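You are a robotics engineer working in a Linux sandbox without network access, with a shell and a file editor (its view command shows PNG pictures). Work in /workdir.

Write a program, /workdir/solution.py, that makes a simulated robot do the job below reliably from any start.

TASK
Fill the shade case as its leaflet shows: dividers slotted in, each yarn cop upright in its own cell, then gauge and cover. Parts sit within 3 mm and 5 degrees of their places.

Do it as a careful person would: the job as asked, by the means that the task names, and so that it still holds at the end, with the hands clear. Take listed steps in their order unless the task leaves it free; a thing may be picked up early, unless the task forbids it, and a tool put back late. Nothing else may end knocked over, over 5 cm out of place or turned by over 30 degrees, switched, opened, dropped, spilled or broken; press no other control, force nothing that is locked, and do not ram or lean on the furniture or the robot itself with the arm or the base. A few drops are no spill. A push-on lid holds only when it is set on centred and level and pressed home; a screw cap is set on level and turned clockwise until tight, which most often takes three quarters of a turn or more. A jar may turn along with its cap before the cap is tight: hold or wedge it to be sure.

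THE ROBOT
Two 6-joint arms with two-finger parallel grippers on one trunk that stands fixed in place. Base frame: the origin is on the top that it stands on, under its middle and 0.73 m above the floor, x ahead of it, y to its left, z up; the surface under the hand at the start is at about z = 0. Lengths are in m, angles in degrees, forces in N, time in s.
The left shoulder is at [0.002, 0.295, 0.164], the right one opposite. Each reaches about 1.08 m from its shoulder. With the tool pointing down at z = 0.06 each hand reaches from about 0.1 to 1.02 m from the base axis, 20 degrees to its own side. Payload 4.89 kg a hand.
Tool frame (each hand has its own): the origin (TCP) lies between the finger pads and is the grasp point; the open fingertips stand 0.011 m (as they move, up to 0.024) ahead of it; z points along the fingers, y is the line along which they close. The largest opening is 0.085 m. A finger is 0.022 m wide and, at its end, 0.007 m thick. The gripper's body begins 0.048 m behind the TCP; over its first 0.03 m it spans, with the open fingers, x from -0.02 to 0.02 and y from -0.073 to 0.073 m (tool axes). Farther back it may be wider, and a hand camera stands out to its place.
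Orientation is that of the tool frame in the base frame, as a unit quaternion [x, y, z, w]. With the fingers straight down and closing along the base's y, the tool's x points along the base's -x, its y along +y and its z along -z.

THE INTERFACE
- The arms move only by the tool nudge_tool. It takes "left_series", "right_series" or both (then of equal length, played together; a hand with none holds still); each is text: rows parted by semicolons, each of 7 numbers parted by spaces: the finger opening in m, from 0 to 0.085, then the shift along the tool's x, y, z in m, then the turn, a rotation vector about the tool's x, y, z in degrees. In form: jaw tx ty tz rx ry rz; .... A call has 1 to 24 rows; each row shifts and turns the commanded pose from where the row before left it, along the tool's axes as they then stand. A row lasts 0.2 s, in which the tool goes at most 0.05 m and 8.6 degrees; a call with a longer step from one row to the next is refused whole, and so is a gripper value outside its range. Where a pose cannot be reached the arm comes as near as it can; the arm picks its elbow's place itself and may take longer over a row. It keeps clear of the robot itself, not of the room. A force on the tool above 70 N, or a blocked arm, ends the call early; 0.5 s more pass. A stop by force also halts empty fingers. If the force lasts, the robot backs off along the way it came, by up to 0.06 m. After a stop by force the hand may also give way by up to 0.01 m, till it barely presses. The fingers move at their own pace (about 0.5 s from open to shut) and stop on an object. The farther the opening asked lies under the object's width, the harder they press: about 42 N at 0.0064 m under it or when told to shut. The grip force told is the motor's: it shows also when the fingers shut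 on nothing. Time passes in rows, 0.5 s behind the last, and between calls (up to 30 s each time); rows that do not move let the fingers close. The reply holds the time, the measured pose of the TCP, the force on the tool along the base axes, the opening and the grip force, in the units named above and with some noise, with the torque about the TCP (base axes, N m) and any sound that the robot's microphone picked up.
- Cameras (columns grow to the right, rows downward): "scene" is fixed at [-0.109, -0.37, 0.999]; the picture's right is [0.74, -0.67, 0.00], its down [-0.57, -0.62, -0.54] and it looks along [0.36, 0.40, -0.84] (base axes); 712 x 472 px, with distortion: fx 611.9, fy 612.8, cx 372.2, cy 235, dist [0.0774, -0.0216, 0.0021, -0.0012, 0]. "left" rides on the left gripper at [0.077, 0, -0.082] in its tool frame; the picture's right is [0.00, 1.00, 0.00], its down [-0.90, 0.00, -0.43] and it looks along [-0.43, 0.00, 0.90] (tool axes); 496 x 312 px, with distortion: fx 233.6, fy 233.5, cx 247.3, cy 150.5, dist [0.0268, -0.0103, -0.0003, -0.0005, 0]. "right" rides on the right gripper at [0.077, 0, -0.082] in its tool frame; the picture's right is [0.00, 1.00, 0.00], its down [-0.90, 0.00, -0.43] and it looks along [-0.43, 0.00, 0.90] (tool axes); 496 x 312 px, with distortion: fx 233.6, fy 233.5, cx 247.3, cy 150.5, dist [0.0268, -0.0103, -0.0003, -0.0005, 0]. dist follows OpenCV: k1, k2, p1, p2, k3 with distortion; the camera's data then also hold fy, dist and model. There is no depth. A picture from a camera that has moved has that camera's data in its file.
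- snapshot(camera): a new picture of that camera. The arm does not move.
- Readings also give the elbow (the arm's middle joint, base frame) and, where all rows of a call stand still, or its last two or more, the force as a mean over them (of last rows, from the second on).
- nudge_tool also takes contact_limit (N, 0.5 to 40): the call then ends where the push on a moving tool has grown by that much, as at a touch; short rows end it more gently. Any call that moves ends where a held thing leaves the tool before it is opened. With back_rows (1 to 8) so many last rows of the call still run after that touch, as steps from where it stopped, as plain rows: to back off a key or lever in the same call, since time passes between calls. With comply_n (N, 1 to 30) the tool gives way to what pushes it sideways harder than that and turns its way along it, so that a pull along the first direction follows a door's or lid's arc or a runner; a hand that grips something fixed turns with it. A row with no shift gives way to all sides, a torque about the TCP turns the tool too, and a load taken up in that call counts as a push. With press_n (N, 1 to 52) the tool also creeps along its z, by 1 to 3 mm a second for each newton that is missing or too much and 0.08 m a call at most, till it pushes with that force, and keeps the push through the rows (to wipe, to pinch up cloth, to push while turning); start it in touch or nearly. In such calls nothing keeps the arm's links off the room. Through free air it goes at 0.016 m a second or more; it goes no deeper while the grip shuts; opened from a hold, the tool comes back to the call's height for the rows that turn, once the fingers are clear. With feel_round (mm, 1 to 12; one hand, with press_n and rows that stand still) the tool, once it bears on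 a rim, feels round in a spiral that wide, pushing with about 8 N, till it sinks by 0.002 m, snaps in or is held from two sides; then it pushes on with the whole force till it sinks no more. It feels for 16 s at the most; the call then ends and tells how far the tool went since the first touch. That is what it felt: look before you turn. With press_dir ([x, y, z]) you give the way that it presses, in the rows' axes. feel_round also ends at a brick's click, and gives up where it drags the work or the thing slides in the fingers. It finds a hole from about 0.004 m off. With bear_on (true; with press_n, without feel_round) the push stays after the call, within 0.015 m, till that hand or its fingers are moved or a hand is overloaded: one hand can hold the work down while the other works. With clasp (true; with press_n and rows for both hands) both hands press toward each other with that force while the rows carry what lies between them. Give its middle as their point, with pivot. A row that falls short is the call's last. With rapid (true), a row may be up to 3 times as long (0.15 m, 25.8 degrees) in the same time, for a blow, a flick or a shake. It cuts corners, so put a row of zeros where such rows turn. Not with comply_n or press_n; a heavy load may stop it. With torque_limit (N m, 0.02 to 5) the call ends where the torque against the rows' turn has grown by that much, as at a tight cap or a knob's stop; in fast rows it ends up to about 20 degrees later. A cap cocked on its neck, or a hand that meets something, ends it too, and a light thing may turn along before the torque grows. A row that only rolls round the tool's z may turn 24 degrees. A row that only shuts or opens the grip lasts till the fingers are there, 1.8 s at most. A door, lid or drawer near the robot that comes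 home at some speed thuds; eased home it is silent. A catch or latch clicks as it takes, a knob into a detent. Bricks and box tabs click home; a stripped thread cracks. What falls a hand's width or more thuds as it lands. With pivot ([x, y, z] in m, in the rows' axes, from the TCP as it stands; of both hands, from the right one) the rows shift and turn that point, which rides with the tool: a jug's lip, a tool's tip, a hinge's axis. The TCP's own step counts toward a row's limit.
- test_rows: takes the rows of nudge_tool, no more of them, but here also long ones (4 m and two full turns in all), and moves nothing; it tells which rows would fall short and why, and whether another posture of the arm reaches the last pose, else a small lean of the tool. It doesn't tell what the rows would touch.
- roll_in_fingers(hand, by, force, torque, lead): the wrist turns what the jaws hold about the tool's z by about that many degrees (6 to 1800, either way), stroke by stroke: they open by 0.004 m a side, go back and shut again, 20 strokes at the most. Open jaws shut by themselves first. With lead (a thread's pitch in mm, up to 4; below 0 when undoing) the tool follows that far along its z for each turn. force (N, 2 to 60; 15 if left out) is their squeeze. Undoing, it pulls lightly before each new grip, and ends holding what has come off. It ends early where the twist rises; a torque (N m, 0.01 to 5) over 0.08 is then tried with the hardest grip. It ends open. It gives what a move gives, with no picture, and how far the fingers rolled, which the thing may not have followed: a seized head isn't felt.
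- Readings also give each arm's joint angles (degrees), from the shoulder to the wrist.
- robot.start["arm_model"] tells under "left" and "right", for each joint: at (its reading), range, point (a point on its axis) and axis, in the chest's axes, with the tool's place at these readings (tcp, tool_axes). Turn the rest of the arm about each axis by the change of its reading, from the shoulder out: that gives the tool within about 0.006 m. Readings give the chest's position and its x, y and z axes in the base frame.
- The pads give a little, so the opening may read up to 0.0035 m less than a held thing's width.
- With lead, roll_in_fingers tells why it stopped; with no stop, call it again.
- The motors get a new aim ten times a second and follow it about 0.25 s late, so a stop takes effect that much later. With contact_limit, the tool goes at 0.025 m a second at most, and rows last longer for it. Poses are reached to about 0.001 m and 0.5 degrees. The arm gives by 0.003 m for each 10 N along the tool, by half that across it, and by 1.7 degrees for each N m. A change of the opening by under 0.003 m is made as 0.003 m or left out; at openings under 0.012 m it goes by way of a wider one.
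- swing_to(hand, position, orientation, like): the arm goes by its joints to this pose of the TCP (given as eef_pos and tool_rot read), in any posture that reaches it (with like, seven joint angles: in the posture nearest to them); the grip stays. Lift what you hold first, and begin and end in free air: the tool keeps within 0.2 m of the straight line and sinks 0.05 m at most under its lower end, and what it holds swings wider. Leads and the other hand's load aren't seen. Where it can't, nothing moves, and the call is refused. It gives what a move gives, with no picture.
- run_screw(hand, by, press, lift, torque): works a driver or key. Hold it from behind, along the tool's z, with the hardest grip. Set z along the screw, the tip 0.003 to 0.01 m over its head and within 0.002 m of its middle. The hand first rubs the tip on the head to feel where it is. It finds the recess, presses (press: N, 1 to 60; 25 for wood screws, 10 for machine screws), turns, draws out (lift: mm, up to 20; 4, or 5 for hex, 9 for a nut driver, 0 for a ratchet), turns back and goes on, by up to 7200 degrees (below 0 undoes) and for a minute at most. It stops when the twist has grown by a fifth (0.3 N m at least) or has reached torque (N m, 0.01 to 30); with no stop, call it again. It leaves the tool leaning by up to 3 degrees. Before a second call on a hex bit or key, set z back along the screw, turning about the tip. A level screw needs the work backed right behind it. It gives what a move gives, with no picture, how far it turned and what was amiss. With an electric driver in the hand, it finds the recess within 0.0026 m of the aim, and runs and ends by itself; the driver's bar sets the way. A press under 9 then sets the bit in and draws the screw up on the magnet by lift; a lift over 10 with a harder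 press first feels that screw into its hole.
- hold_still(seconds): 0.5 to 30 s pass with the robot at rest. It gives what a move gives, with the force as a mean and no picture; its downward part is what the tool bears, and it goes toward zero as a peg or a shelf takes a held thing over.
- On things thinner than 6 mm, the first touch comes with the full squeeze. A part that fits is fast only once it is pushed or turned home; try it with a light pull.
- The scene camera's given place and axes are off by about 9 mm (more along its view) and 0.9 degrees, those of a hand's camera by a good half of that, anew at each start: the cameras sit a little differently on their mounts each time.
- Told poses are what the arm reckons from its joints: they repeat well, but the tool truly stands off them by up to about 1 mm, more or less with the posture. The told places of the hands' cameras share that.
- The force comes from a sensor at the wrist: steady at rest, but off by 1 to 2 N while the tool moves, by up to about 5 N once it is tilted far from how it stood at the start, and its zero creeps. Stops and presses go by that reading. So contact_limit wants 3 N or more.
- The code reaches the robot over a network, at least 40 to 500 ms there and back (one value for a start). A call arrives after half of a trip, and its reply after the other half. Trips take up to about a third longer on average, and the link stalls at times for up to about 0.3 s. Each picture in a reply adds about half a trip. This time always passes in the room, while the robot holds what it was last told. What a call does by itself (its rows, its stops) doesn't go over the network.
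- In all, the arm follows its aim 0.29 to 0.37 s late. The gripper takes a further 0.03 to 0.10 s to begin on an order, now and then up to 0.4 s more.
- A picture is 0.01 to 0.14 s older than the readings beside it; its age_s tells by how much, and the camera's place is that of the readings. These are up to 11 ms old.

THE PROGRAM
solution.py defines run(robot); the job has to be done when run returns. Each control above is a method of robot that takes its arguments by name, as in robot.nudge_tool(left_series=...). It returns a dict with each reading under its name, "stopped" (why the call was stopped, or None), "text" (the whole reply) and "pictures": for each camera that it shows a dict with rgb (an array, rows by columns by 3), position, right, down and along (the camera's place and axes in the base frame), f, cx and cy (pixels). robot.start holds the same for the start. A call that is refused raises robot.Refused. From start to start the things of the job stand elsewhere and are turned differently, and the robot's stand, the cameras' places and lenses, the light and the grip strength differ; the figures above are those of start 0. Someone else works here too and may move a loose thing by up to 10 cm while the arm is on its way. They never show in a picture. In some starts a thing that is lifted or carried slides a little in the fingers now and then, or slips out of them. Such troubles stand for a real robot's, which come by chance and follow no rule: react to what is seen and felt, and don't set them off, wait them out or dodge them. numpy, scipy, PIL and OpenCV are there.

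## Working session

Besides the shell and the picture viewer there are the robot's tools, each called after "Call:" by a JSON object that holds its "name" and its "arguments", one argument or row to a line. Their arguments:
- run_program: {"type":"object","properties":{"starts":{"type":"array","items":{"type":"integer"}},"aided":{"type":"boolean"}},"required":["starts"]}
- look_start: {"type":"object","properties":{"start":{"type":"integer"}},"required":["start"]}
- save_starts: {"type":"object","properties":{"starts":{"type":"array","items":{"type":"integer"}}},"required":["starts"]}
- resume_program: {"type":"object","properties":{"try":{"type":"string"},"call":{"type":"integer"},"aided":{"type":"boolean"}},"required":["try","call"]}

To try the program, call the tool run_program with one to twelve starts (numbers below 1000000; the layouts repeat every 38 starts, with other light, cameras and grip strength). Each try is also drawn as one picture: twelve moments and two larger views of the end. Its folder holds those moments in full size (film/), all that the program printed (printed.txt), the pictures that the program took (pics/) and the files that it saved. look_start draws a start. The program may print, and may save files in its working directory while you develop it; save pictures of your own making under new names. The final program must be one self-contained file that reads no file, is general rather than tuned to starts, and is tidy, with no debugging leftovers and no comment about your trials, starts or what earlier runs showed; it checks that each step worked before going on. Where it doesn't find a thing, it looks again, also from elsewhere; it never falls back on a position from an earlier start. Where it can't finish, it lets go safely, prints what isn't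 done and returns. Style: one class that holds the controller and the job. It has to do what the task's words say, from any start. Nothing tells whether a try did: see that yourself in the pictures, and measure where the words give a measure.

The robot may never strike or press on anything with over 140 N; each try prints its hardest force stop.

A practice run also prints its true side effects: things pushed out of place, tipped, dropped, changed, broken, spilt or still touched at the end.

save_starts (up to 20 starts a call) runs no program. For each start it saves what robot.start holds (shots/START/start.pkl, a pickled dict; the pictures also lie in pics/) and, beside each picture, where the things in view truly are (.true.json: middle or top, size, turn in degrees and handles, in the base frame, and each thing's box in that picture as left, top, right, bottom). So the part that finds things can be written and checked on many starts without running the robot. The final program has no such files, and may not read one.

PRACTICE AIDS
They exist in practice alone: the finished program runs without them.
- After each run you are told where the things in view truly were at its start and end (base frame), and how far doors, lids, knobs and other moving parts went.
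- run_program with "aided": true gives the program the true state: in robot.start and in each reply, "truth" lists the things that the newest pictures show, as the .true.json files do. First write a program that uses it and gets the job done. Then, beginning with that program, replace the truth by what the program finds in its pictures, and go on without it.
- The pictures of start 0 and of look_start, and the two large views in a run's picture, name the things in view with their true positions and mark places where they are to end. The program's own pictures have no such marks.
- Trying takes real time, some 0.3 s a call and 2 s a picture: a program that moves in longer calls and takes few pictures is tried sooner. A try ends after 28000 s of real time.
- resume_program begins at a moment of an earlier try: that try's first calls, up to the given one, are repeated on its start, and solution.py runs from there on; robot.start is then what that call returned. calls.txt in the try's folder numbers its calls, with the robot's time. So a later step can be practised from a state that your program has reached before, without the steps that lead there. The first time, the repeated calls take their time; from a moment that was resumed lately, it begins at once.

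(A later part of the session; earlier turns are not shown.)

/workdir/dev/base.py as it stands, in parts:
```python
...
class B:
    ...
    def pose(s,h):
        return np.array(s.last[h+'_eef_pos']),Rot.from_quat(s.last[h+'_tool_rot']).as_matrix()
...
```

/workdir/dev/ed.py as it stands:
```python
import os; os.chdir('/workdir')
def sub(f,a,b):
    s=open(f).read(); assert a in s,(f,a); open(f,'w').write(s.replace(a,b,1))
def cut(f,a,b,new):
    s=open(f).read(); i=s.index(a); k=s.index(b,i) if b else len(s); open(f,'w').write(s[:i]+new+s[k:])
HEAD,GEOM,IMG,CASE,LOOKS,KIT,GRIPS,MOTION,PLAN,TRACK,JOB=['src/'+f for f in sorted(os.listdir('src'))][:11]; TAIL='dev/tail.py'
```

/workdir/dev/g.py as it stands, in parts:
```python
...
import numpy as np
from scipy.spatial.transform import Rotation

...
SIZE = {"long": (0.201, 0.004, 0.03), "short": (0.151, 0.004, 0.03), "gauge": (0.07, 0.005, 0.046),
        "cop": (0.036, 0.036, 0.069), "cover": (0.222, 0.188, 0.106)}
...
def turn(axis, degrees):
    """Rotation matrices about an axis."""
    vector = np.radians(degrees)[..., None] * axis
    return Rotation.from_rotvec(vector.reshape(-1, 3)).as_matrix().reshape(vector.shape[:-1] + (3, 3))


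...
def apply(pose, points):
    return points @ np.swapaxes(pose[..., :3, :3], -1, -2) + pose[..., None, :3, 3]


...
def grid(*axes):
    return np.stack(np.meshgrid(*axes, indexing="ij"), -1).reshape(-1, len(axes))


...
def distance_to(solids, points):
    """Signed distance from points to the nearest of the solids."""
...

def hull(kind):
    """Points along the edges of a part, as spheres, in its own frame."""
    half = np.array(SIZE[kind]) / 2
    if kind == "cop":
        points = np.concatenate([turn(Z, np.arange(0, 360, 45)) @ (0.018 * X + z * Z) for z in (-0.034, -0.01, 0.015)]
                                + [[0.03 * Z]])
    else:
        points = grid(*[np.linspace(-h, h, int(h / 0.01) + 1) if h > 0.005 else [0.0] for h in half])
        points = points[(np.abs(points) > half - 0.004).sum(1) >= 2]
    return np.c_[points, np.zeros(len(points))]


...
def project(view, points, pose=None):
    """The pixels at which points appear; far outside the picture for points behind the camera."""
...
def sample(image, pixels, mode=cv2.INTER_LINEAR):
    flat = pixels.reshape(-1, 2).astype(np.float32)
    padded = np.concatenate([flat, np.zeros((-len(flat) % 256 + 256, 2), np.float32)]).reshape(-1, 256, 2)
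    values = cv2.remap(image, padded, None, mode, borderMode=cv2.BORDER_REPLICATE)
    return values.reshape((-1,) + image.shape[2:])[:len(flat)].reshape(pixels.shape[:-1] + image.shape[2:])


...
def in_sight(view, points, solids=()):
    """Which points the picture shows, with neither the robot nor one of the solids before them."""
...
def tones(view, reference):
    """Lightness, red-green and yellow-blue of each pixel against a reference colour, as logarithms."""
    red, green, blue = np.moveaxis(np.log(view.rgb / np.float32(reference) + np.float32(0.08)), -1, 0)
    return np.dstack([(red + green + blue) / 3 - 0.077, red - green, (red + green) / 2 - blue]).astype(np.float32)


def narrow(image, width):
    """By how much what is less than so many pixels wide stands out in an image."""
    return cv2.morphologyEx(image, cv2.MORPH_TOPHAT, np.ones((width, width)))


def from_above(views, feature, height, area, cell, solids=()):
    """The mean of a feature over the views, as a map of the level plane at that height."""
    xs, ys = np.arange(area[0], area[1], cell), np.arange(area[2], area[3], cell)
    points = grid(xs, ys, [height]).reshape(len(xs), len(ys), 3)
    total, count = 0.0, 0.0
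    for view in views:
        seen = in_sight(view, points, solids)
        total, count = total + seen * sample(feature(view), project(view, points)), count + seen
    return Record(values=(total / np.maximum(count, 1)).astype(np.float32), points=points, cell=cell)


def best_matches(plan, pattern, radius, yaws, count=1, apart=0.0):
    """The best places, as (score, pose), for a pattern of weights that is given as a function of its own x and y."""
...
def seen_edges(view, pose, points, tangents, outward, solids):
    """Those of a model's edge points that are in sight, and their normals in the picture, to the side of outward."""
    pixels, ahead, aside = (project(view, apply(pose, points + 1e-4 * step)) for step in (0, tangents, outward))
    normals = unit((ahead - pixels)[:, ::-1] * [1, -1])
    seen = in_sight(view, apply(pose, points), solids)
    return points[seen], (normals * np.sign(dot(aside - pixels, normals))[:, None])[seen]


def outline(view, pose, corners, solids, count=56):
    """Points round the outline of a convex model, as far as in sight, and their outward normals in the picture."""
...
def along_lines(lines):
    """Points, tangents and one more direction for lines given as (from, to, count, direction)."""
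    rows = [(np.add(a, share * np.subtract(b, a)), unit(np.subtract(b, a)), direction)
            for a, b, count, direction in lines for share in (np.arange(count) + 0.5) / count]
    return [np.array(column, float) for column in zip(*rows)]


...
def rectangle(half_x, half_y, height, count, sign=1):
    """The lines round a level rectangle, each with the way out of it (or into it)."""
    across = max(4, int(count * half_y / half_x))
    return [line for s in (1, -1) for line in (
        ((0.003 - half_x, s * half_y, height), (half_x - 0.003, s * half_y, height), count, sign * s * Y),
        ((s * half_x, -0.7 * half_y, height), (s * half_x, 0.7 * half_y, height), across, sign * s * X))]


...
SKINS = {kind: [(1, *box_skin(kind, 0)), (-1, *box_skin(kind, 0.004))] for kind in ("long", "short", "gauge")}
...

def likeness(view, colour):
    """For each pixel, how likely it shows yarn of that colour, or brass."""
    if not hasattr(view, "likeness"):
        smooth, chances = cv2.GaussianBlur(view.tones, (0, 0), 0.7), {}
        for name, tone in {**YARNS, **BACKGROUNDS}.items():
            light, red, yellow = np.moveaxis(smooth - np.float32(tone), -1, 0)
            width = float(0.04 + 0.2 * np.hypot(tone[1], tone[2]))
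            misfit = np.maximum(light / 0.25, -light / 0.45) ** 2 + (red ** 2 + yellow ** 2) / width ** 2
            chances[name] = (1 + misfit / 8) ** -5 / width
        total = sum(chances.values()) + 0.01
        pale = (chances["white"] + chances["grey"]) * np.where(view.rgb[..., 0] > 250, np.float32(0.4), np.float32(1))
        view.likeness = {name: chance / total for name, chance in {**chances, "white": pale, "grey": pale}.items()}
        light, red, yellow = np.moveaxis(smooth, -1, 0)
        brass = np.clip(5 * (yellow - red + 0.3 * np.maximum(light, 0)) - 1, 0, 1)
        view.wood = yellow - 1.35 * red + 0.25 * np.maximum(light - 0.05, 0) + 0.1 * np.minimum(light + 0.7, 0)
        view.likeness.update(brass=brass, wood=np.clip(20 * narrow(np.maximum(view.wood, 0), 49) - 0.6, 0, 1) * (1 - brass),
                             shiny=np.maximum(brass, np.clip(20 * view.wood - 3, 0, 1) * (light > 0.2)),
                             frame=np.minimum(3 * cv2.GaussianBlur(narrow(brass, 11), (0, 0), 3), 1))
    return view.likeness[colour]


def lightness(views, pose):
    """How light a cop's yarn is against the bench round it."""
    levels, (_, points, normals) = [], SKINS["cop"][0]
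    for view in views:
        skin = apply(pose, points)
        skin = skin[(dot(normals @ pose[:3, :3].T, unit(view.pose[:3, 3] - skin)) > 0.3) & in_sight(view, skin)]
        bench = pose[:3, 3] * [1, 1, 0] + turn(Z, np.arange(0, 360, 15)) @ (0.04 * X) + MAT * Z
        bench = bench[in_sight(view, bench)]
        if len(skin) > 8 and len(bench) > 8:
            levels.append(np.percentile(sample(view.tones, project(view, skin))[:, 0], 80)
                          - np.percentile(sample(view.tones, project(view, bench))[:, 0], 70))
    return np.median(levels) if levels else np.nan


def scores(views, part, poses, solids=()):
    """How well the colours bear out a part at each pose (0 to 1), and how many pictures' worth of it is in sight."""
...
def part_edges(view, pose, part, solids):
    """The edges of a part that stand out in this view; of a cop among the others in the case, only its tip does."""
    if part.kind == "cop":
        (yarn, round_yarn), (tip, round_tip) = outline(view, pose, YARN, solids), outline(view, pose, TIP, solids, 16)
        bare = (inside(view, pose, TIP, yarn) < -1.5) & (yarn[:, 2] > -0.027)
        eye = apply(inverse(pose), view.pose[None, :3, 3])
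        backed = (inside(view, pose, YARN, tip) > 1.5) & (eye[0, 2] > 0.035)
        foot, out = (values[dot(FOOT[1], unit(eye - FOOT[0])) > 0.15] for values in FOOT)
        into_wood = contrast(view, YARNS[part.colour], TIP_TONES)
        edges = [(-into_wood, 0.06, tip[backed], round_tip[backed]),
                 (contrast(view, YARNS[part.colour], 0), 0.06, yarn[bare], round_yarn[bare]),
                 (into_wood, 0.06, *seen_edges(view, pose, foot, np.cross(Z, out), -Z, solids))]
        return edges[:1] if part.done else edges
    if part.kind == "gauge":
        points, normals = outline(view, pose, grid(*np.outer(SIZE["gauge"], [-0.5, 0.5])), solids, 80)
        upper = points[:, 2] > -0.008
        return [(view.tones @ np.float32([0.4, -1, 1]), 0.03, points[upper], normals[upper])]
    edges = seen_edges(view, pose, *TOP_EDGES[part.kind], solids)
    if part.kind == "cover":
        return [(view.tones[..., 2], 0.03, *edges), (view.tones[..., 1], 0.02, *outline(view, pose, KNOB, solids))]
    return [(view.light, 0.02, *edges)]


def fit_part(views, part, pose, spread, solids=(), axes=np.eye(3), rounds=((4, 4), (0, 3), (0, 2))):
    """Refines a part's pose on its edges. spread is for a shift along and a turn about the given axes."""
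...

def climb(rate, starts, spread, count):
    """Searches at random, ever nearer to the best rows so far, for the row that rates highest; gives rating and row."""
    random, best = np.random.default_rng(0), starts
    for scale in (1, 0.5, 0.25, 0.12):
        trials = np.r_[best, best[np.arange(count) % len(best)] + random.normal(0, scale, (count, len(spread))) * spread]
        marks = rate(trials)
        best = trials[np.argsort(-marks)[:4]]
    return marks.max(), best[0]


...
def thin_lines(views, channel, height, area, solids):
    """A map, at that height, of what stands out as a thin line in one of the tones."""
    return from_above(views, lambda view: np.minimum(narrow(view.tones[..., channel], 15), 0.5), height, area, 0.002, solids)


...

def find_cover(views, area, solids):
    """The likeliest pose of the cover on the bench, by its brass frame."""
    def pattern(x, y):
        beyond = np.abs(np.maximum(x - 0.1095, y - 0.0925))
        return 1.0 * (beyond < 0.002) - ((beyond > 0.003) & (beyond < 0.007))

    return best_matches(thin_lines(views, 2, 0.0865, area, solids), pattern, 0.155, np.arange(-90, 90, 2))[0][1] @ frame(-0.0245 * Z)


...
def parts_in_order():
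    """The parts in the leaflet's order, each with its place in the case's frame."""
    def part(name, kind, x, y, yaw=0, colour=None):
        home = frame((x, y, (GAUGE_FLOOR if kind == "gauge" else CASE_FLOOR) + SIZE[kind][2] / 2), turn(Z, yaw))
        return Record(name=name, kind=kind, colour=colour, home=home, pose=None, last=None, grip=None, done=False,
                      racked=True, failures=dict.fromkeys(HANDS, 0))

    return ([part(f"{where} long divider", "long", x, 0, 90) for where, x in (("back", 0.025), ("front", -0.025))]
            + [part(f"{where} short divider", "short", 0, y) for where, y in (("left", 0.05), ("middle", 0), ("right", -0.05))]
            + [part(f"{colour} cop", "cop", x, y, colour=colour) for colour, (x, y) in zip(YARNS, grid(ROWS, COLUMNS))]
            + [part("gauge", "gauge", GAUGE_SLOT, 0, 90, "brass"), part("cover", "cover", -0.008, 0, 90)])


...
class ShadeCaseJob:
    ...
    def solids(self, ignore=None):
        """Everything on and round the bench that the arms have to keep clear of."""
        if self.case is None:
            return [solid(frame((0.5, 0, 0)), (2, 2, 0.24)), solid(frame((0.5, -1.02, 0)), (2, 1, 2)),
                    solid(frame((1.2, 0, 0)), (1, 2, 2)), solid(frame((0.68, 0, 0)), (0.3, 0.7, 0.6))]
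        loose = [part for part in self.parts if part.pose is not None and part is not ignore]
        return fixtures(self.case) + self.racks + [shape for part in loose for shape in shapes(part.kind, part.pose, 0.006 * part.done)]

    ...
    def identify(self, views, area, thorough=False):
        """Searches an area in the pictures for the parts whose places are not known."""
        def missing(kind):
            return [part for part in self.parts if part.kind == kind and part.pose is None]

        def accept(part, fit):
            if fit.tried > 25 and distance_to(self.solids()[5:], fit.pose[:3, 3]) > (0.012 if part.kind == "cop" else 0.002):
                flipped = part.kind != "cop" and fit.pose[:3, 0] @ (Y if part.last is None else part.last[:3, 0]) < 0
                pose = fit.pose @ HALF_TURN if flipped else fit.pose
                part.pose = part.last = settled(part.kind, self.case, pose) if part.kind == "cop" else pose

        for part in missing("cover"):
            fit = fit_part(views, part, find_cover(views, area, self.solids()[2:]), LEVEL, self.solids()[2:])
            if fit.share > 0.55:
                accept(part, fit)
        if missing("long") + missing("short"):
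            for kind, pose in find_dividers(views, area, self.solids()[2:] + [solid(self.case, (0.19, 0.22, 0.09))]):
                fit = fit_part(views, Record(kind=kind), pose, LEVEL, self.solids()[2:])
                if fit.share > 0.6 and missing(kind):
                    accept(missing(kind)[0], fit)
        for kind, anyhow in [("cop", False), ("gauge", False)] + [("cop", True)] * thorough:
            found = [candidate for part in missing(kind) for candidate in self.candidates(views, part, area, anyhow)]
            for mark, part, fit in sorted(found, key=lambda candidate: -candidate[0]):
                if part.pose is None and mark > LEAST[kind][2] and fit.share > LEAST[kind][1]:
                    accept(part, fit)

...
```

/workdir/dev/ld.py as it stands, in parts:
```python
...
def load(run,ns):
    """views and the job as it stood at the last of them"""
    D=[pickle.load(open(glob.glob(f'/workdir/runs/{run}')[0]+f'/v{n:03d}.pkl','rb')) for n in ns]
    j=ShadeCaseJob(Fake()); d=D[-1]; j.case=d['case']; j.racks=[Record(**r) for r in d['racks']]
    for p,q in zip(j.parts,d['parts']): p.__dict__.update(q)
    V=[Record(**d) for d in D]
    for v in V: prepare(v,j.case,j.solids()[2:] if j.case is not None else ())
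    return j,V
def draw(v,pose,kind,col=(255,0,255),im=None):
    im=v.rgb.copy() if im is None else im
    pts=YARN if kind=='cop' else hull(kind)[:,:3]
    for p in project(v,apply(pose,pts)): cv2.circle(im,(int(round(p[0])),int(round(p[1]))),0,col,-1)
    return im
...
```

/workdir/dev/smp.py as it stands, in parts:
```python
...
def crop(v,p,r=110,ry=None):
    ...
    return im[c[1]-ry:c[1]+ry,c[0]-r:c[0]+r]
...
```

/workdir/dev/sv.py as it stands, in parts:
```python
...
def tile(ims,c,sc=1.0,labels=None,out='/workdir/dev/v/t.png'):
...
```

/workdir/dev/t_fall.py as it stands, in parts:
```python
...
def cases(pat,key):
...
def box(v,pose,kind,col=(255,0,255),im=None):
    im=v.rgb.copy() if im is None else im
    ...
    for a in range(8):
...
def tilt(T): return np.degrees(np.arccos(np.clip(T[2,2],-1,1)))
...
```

View /workdir/dev/v/t.png

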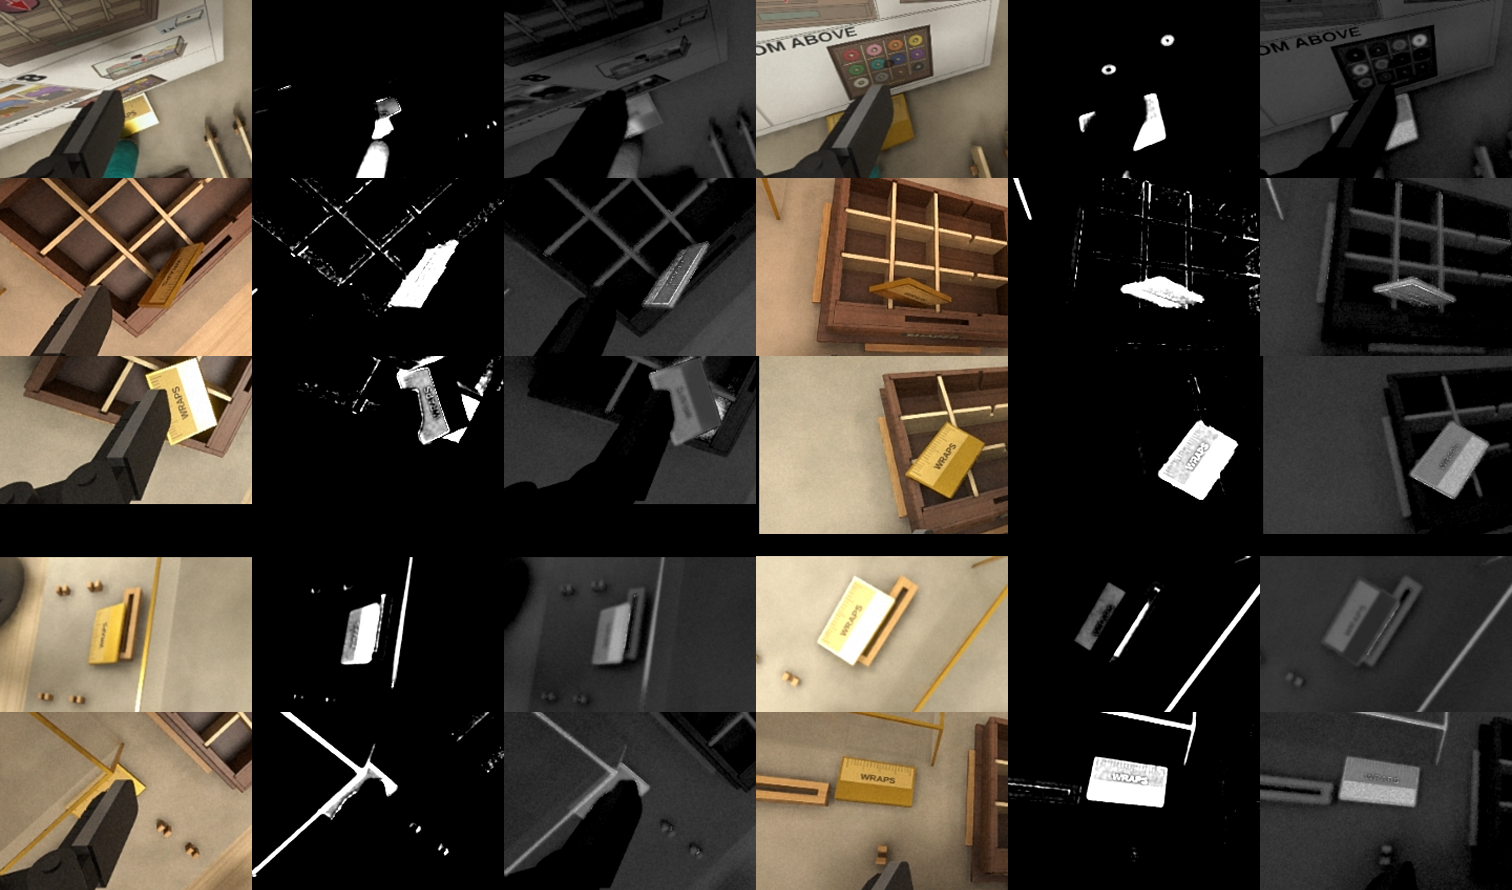

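```bash
cd /workdir/dev; cat > /tmp/a.py <<'E'
from t_fall import *
# maps at rack-top height from late views
ims=[]
for run,ns,area in (('027_start39',range(96,102),(-.16,.02,.17,.39)),('027_start39',range(49,52),(-.03,.15,-.3,-.08))):
    j,V=load(run,ns)
    for v in V[:3]:
        for h in (0.021,):
            A=np.add(area,np.repeat(j.case[:2,3],2))
            P=grid(np.arange(A[0],A[1],.0005),np.arange(A[2],A[3],.0005),[h]).reshape(-1,len(np.arange(A[2],A[3],.0005)),3)
            im=sample(v.rgb,project(v,P),cv2.INTER_CUBIC)[:360,:440].copy()
            for r in j.racks:
                c=apply(r.pose,grid(*np.outer(r.half[:2],[-1,1]),[0]))[[0,1,3,2]]
                cv2.polylines(im,[((c[:,1::-1]-[A[2],A[0]])/.0005).astype('i4')],True,(255,0,255))
            ims.append(im); print((v.pose[:3,3]-j.case[:3,3])*1e3)
tile(ims,3,1)
E
./pd /tmp/a.py && echo ok
```

```text
[ 84.8 297.3 280.8]
[-81.2 395.6 278.5]
[-79.9 202.7 278.8]
[ 193.9 -299.   283.4]
[  27.  -202.1  282.9]
[  28.9 -394.   283.5]
ok
```

View /workdir/dev/v/t.png

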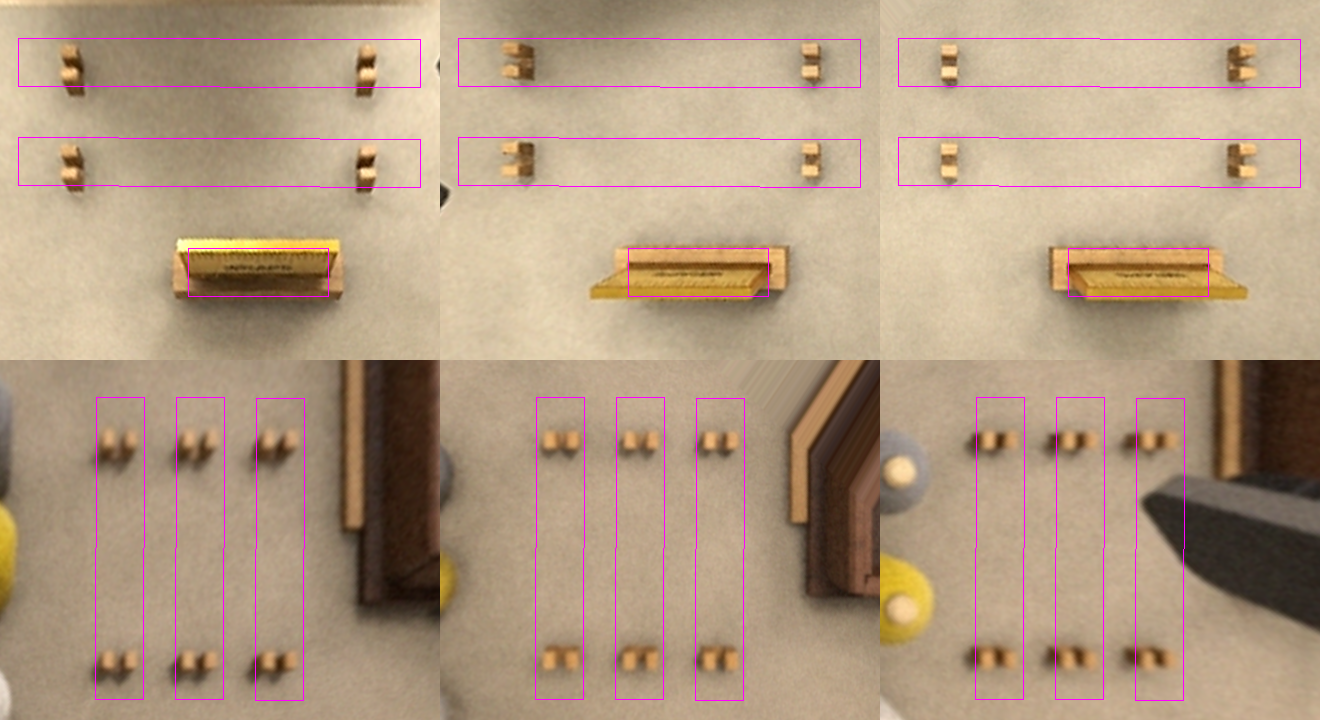

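```bash
cd /workdir/dev; cat > /tmp/e.py <<'E'
from ed import *
sub(HEAD,"from scipy.spatial","from scipy.ndimage import black_tophat, uniform_filter1d\nfrom scipy.spatial")
# pictures
sub(IMG,'''def from_above(views, feature, height, area, cell, solids=()):
    """The mean of a feature over the views, as a map of the level plane at that height."""''','''def from_above(views, feature, height, area, cell, solids=(), least=1):
    """The mean of a feature over the views, as a map of a level plane; it fades where fewer than least of them see it."""''')
sub(IMG,"np.maximum(count, 1)).astype","np.maximum(count, least)).astype")
sub(GEOM,'''def hull(kind):''','''def corners_of(size):
    return grid(*np.outer(size, [-0.5, 0.5]))


def hull(kind):''')
# looks
sub(LOOKS,'''def likeness(view, colour):
    """For each pixel, how likely it shows yarn of that colour, or brass."""''','''SKINS["cover"] = [(1, *along_lines([(a, b, count, Z) for a, b, count, _ in rectangle(0.1095, 0.0925, 0.0245, 16)])[::2])]

# Where a plate shows dark marks that tell its top from its bottom: the slots, and the gauge's print.
MARKS = {"long": grid([-0.05, 0, 0.05], [0.002], [0.006, 0.01, 0.0145]),
         "short": grid([-0.025, 0.025], [0.002], [-0.006, -0.01, -0.0145]),
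         "gauge": grid(np.arange(-0.015, 0.016, 0.003), [0.0025], [0.0045, 0.014, 0.017])}


def likeness(view, colour):
    """For each pixel, how likely it shows yarn of that colour, a divider's wood, brass, or the cover's frame."""''')
sub(LOOKS,'''-1))}


SKINS["cover"]''','''-1))}
SKINS["cover"]''')
cut(LOOKS,"        brass = np.clip(5","    return view.likeness[colour]",'''        brass = np.clip(5 * (yellow - red + 0.3 * np.maximum(light, 0)) - 1, 0, 1) * (red > -0.3)
        view.wood = yellow - 1.35 * red + 0.25 * np.maximum(light - 0.05, 0) + 0.1 * np.minimum(light + 0.7, 0)
        view.likeness.update(wood=np.clip(20 * narrow(np.maximum(view.wood, 0), 49) - 0.6, 0, 1) * (1 - brass),
                             brass=np.maximum(brass, np.float32(0.6) * (view.rgb[..., :2].min(-1) > 251)),
                             frame=np.minimum(3 * cv2.GaussianBlur(narrow(brass, 11), (0, 0), 3), 1))
''')
sub(LOOKS,'''def lightness(views''','''def paint_out(view, colour, part):
    """Takes a part whose place is known out of the likeness of a colour."""
    pixels = project(view, apply(part.pose, corners_of(np.add(SIZE[part.kind], 0.004))))
    cv2.fillConvexPoly(likeness(view, colour), cv2.convexHull(pixels.astype(np.int32)), 0)


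def lightness(views''')
cut(LOOKS,'''    if part.kind == "gauge":
        points, normals = outline''','''    edges = seen_edges(view, pose, *TOP''','''    if part.kind == "gauge":
        points, normals = outline(view, pose, corners_of(SIZE["gauge"]), solids, 80)
        bare = (points[:, 2] > -0.008) | part.fallen
        return [(view.tones @ np.float32([0.4, -1, 1]), 0.03, points[bare], normals[bare])]
    if part.fallen and part.kind != "cover":
        axes = max(turn(X, np.arange(0, 360, 90)), key=lambda axes: (pose[:3, :3] @ axes)[2, 2])
        upper_face = [values @ axes.T for values in along_lines(rectangle(*np.abs(SIZE[part.kind] @ axes) / 2, 24))]
        return [(view.light, 0.02, *seen_edges(view, pose, *upper_face, solids)),
                (view.wood, 0.02, *outline(view, pose, corners_of(SIZE[part.kind]), solids, 40))]
''')
sub(LOOKS,'''        view.wood = yellow - 1.35 * red + 0.25 * np.maximum(light - 0.05, 0) + 0.1 * np.minimum(light + 0.7, 0)
''','')
sub(LOOKS,"narrow(np.maximum(view.wood, 0), 49)","narrow(np.maximum(woodiness(view), 0), 49)")
sub(LOOKS,"(view.wood, 0.02,","(woodiness(view), 0.02,")
sub(LOOKS,'''def likeness(view, colour):''','''def woodiness(view):
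    """An image in which the dividers' wood stands over the mat, the case and the table."""
    light, red, yellow = np.moveaxis(cv2.GaussianBlur(view.tones, (0, 0), 0.7), -1, 0)
    return yellow - 1.35 * red + 0.25 * np.maximum(light - 0.05, 0) + 0.1 * np.minimum(light + 0.7, 0)


def likeness(view, colour):''')
# kit
sub(KIT,'''def climb(rate, starts, spread, count):''','''def climb(rate, starts, spread, count, rounds=4):''')
sub(KIT,"for scale in (1, 0.5, 0.25, 0.12):","for scale in np.geomspace(1, 0.12, rounds):")
sub(KIT,'''def find_cover(views, area, solids):
    """The likeliest pose of the cover on the bench, by its brass frame."""''','''def find_cover(views, area, solids, height=0.0865):
    """The likeliest level pose of the cover, by its brass frame at that height."""''')
sub(KIT,"thin_lines(views, 2, 0.0865, area","thin_lines(views, 2, height, area")
open(KIT,'a').write('''

def rough_places(views, part, area):
    """The likeliest places, at several heights, for a plate or the cover that has fallen, as level poses."""
    def pattern(x, y):
        return (x < half) * (1.0 * (y < 0.008) - ((y > 0.03) & (y < 0.04)))

    if part.kind == "cover":
        return [find_cover(views, area, (), height) for height in (0.0865, 0.1, 0.114, 0.127, 0.145)]
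    half, matches = SIZE[part.kind][0] / 2, []
    for height in (0.015, 0.04, 0.065, 0.09):
        plan = from_above(views, lambda view: likeness(view, part.colour), height, area, 0.004, least=3)
        matches += best_matches(plan, pattern, half + 0.02, np.arange(-90, 90, 6), 3, half)
    return [pose for _, pose in sorted(matches, key=lambda match: -match[0])[:6]]


def poses_fallen(views, part, start, solids):
    """For each way to lean, the pose near a level one that the colours bear out best, as (score, pose)."""
    def poses(rows):
        return start @ frame(rows[:, :3], turn(Z, rows[:, 3]) @ turn(Y, rows[:, 4]) @ turn(X, rows[:, 5]))

    slopes, spread = {"gauge": (np.arange(-60, 91, 30), (0.008, 0.008, 0.008, 15, 15, 10)),
                      "cover": ([0], (0.008, 0.008, 0.008, 3, 6, 6))}.get(part.kind, ([-12, 0, 12], (0.015, 0.004, 0.008, 3, 4, 8)))
    for roll in (0,) if part.kind == "cover" else (0, 50, -50, 90):
        score, row = climb(lambda rows: scores(views, part, poses(rows), solids)[0],
                           grid(np.multiply(spread[0], [-2, 0, 2]), [0], [0], [0], slopes, [roll]), spread, 60, 7)
        yield score, poses(row[None])[0]


def right_way_up(views, part, pose, solids):
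    """Turns a plate's pose over, or slides it along, until its marks lie on dark ones; gives it, and how clearly they do."""
    slides, total, count = np.arange(-24, 25) / 1000, 0.0, 1.0
    for view in views:
        side = np.sign((view.pose[:3, 3] - pose[:3, 3]) @ pose[:3, 1])
        marks = MARKS[part.kind] * np.array([[[1, side, 1]], [[1, side, -1]]])
        seen = in_sight(view, apply(pose, marks), solids)[..., None]
        light = sample(view.tones[..., 0], project(view, apply(pose, marks[:, :, None] + slides[:, None] * X)))
        total, count = total + (seen * black_tophat(light, (1, 1, 9))).sum(1), count + seen.sum(1)
    darkness = uniform_filter1d(total / count, 3)
    over, slide = np.unravel_index((darkness - np.abs(slides) * (3, 100)[part.kind == "gauge"]).argmax(), darkness.shape)
    return pose @ frame(slides[slide] * X, turn(X, 180 * over)), darkness[over, slide] - darkness[1 - over, slide]


def fit_fallen(views, part, area, solids):
    """Fits, the best first, of a plate or the cover that may be anywhere in an area and in any direction."""
    found, fits = [], []
    for start in rough_places(views, part, area):
        near = [shape for shape in solids[3:] if distance_to([shape], apply(start, hull(part.kind)[:, :3])).min() < 0.03]
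        found += [(*option, near) for option in poses_fallen(views, part, start, near)]
    for _, pose, near in sorted(found, key=lambda option: -option[0])[:8]:
        fit = fit_part(views, part, pose, [0.004] * 3 + [0.15] * 3, solids)
        (score,), (worth,) = scores(views, part, fit.pose[None], near)
        fit.mark = score * fit.share * min(worth / 2.5, 1)
        fits.append(fit)
    return sorted(fits, key=lambda fit: -fit.mark)
''')
sub(GRIPS,'''                      racked=True, failures''','''                      racked=True, fallen=False, tries=0, failures''')
sub(GRIPS,'"long", x, 0, 90)','"long", x, 0, 90, "wood")'); sub(GRIPS,'"short", 0, y)','"short", 0, y, 0, "wood")'); sub(GRIPS,'-0.008, 0, 90)]','-0.008, 0, 90, "frame")]')
sub(GRIPS,"yaw=0, colour=None","yaw, colour"); sub(GRIPS,"x, y, colour=colour)","x, y, 0, colour)")
sub(TRACK,"Record(kind=kind), pose","Record(kind=kind, fallen=False), pose")
E
./pd /tmp/e.py; cat > t_fall2.py <<'E'
from t_fall import *
import g
ims=[]; lab=[]
for run,j,V,p,t in cases('02[56]_*',sys.argv[1]):
    for q,r in zip(j.parts,parts_in_order()): q.colour=r.colour; q.fallen=False
    p.fallen=True; t0=time.time()
    for v in V:
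        for q in j.parts:
            if q.pose is not None and q.colour in {'wood':('wood',),'brass':('yellow','orange'),'frame':()}[p.colour]: paint_out(v,p.colour,q)
    area=np.repeat(p.last[:2,3],2)+[-.3,.3,-.3,.3]
    sol=[s for s in j.solids()[2:] if not any(s is r for r in j.racks)]
    F=fit_fallen(V,p,area,sol); f=F[0]; other=[r.mark for r in F if np.linalg.norm(r.pose[:3,3]-f.pose[:3,3])>.03]
    P,cl=right_way_up(V,p,f.pose,sol) if p.kind!='cover' else (f.pose,0)
    print(run[9:],p.kind,len(V),f'm{f.mark:.2f} sh{f.share:.2f} cl{cl:.2f}',(P[:3,3]-(t['centre'] if t else 0))*1e3,f"tilt {t and t['tilt']} {tilt(P):.0f}",f'other{max(other+[0]):.2f} {time.time()-t0:.0f}s')
    if len(sys.argv)>2:
        for v in sorted(V,key=lambda v:-in_sight(v,apply(P,hull(p.kind)[:,:3])).sum())[:2]:
            r=int(sys.argv[2]); ims.append(crop(Record(**{**vars(v),'rgb':box(v,P,p.kind) if p.kind!='cover' else draw(v,P,'cover')}),P[:3,3],r)); lab.append(run[9:])
if ims: tile(ims,6,125/r,lab)
E
python t_fall2.py div; python t_fall2.py gauge 60
```

```text
0 long 6 m0.57 sh0.70 cl1.08 [-0.1  0.4 -0.9] tilt 91 91 other0.15 6s
2 long 6 m0.59 sh0.75 cl0.61 [-0.1 -0.4 -0.2] tilt 90 91 other0.00 4s
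5 long 6 m0.51 sh0.81 cl0.15 [ 0.3  0.1 -0.7] tilt 0 2 other0.32 5s
6 long 6 m0.48 sh0.80 cl0.19 [-1.1 -0.7 -1.1] tilt 0 1 other0.25 4s
9 long 6 m0.49 sh0.79 cl0.19 [ 1.8 -0.9 -1.8] tilt 0 3 other0.25 4s
12 long 6 m0.37 sh0.74 cl0.13 [ 1.4 -0.8 -1. ] tilt 13 15 other0.14 3s
14 long 6 m0.36 sh0.71 cl0.17 [ 1.  -0.9 -0.4] tilt 15 15 other0.13 5s
18 long 6 m0.33 sh0.66 cl0.18 [ 0.6  0.1 -1. ] tilt 2 3 other0.10 3s
20 long 6 m0.49 sh0.78 cl0.15 [-0.9 -0.6 -0.9] tilt 15 15 other0.14 4s
22 long 6 m0.66 sh0.76 cl1.54 [ 0.2  1.  -0.7] tilt 91 90 other0.00 6s
25 long 6 m0.49 sh0.84 cl0.18 [ 1.2 -0.2 -0.4] tilt 2 3 other0.32 4s
30 long 6 m0.43 sh0.79 cl0.18 [ 0.  -0.6 -0. ] tilt 13 13 other0.13 4s
4 short 6 m0.62 sh0.87 cl0.17 [-0.6 -0.5 -0.2] tilt 0 1 other0.00 4s
19 short 6 m0.62 sh0.77 cl0.44 [-0.   0.  -1.4] tilt 61 67 other0.00 3s
21 short 6 m0.57 sh0.78 cl0.14 [ 0.   0.7 -0.4] tilt 0 0 other0.25 2s
23 short 6 m0.61 sh0.85 cl0.24 [-0.8 -1.  -0.7] tilt 0 3 other0.09 3s
24 short 6 m0.49 sh0.75 cl0.90 [ 0.1 -0.5 -0.3] tilt 90 89 other0.42 6s
26 short 6 m0.50 sh0.81 cl0.12 [ 0.8 -1.  -0.4] tilt 0 5 other0.30 4s
27 short 6 m0.58 sh0.86 cl0.19 [ 0.4 -0.7 -0.9] tilt 0 3 other0.00 4s
29 short 6 m0.63 sh0.88 cl0.19 [-0.6 -1.3 -0.3] tilt 0 2 other0.00 4s
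31 short 6 m0.63 sh0.80 cl0.53 [ 0.1  1.  -3.2] tilt 58 65 other0.00 3s
32 short 6 m0.48 sh0.80 cl0.52 [-0.4 -1.4 -3. ] tilt 61 46 other0.14 3s
4 gauge 6 m0.53 sh0.88 cl0.04 [496.7 -84.   14.3] tilt None 92 other0.00 2s
19 gauge 6 m0.55 sh0.89 cl0.00 [330.8 132.   32.7] tilt None 2 other0.00 3s
21 gauge 6 m0.73 sh0.94 cl0.01 [421.3 224.   72.1] tilt None 51 other0.48 4s
23 gauge 6 m0.71 sh0.91 cl0.07 [275.3  56.3  50.5] tilt None 90 other0.06 4s
26 gauge 6 m0.78 sh0.90 cl0.01 [ 89.8 128.   44.2] tilt 0 52 other0.65 3s
27 gauge 6 m0.51 sh0.82 cl0.02 [335.3 334.5  43.3] tilt None 17 other0.00 2s
29 gauge 6 m0.44 sh0.80 cl0.03 [305.7 327.6  19.5] tilt None 108 other0.00 2s
31 gauge 6 m0.53 sh0.86 cl0.03 [331.4 282.6  42.1] tilt None 17 other0.45 2s
32 gauge 6 m0.63 sh0.80 cl0.05 [350.5 257.2  12.7] tilt None 91 other0.00 2s
```

View /workdir/dev/v/t.png

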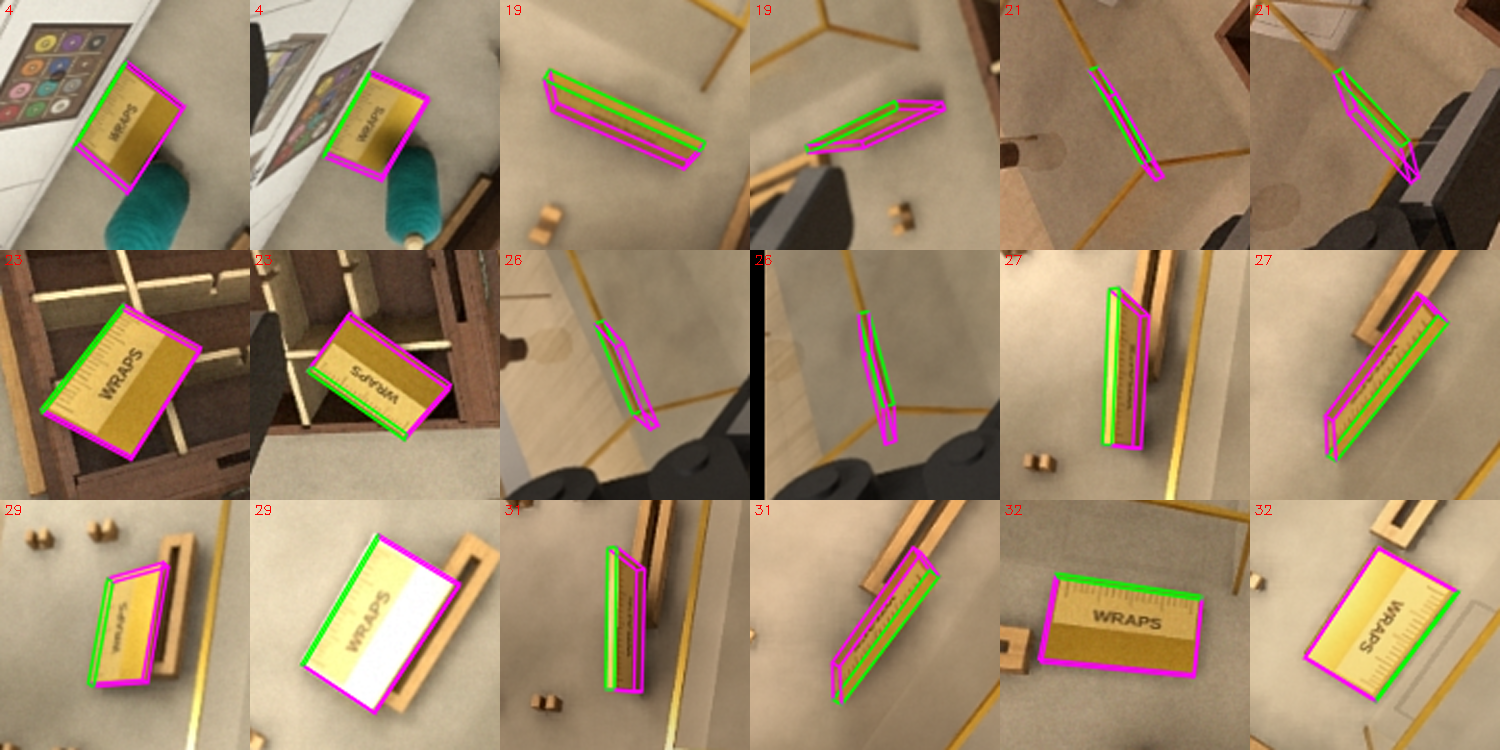

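```bash
cd /workdir/dev; cat > /tmp/e.py <<'E'
from ed import *
sub(LOOKS,'''        view.likeness.update(wood=''','''        bright = np.maximum(brass, np.float32(0.6) * (view.rgb[..., :2].min(-1) > 251))
        view.likeness.update(wood=''')
sub(LOOKS,"brass=np.maximum(brass, np.float32(0.6) * (view.rgb[..., :2].min(-1) > 251)),","brass=bright - narrow(cv2.morphologyEx(bright, cv2.MORPH_CLOSE, np.ones((3, 3))), 7),")
E
./pd /tmp/e.py; python t_fall2.py gauge;  python t_fall2.py cover 170; cat t_id.py
```

```text
4 gauge 6 m0.51 sh0.77 cl0.04 [497.2 -85.4  21.3] tilt None 83 other0.00 3s
19 gauge 6 m0.40 sh0.90 cl0.00 [330.8 132.   32.7] tilt None 2 other0.00 3s
21 gauge 6 m0.50 sh0.78 cl0.02 [290.   72.   65.5] tilt None 36 other0.00 5s
23 gauge 6 m0.71 sh0.91 cl0.07 [275.2  56.3  50.5] tilt None 90 other0.00 5s
26 gauge 6 m0.62 sh0.94 cl0.02 [ 1.1 -0.3  0. ] tilt 0 1 other0.00 3s
27 gauge 6 m0.38 sh0.81 cl0.02 [335.3 334.4  43.4] tilt None 17 other0.00 2s
29 gauge 6 m0.43 sh0.80 cl0.03 [305.7 327.5  19.5] tilt None 108 other0.00 2s
31 gauge 6 m0.37 sh0.87 cl0.03 [331.4 282.5  42.2] tilt None 17 other0.00 2s
32 gauge 6 m0.63 sh0.80 cl0.05 [350.4 257.2  12.8] tilt None 91 other0.00 2s
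4 cover 6 m0.65 sh0.85 cl0.00 [332.8  53.2  93.5] tilt None 13 other0.10 4s
21 cover 6 m0.70 sh0.86 cl0.00 [429.1 173.5  87.6] tilt None 10 other0.10 4s
23 cover 6 m0.75 sh0.86 cl0.00 [345.5 -30.5  95.1] tilt None 14 other0.12 4s
26 cover 6 m0.31 sh0.82 cl0.00 [467.3 269.5  62.6] tilt None 0 other0.02 4s
27 cover 6 m0.65 sh0.87 cl0.00 [472.7 366.   62.8] tilt None 1 other0.08 4s
29 cover 6 m0.57 sh0.81 cl0.00 [376.5  67.8  96.6] tilt None 15 other0.00 5s
31 cover 6 m0.65 sh0.89 cl0.00 [469.7 297.4  61.7] tilt None 0 other0.06 4s
32 cover 6 m0.66 sh0.90 cl0.00 [452.1 262.6  81.7] tilt None 10 other0.00 4s
from fake import *
D=ready(); t0=time.time(); S={}
for d in D[int(sys.argv[1])::2]:
    j=ShadeCaseJob(Fake()); j.case=d['case']
    V=[v for v in d['views'] if v.tag in('find','cop','kit')]
    for v in V: prepare(v,j.case,j.solids()[2:])
    j.identify(V,np.repeat(j.case[:2,3],2)+BENCH); out=[]
    for p in j.parts:
        if p.pose is None: out.append(p.name+' MISSING'); continue
        if p.kind=='cop':
            t=d['T'].get(p.colour); e=np.linalg.norm(p.pose[:3,3]-t['centre'])*1e3 if t else 0
            if e>3: out.append(f'{p.colour} ERR {e:.0f}')
    S[d['n']]=(j.case,[p.pose for p in j.parts])
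    if out: print(d['n'],out,flush=True)
pickle.dump(S,open(f'/tmp/id{sys.argv[1]}.pkl','wb')); print(time.time()-t0)
```

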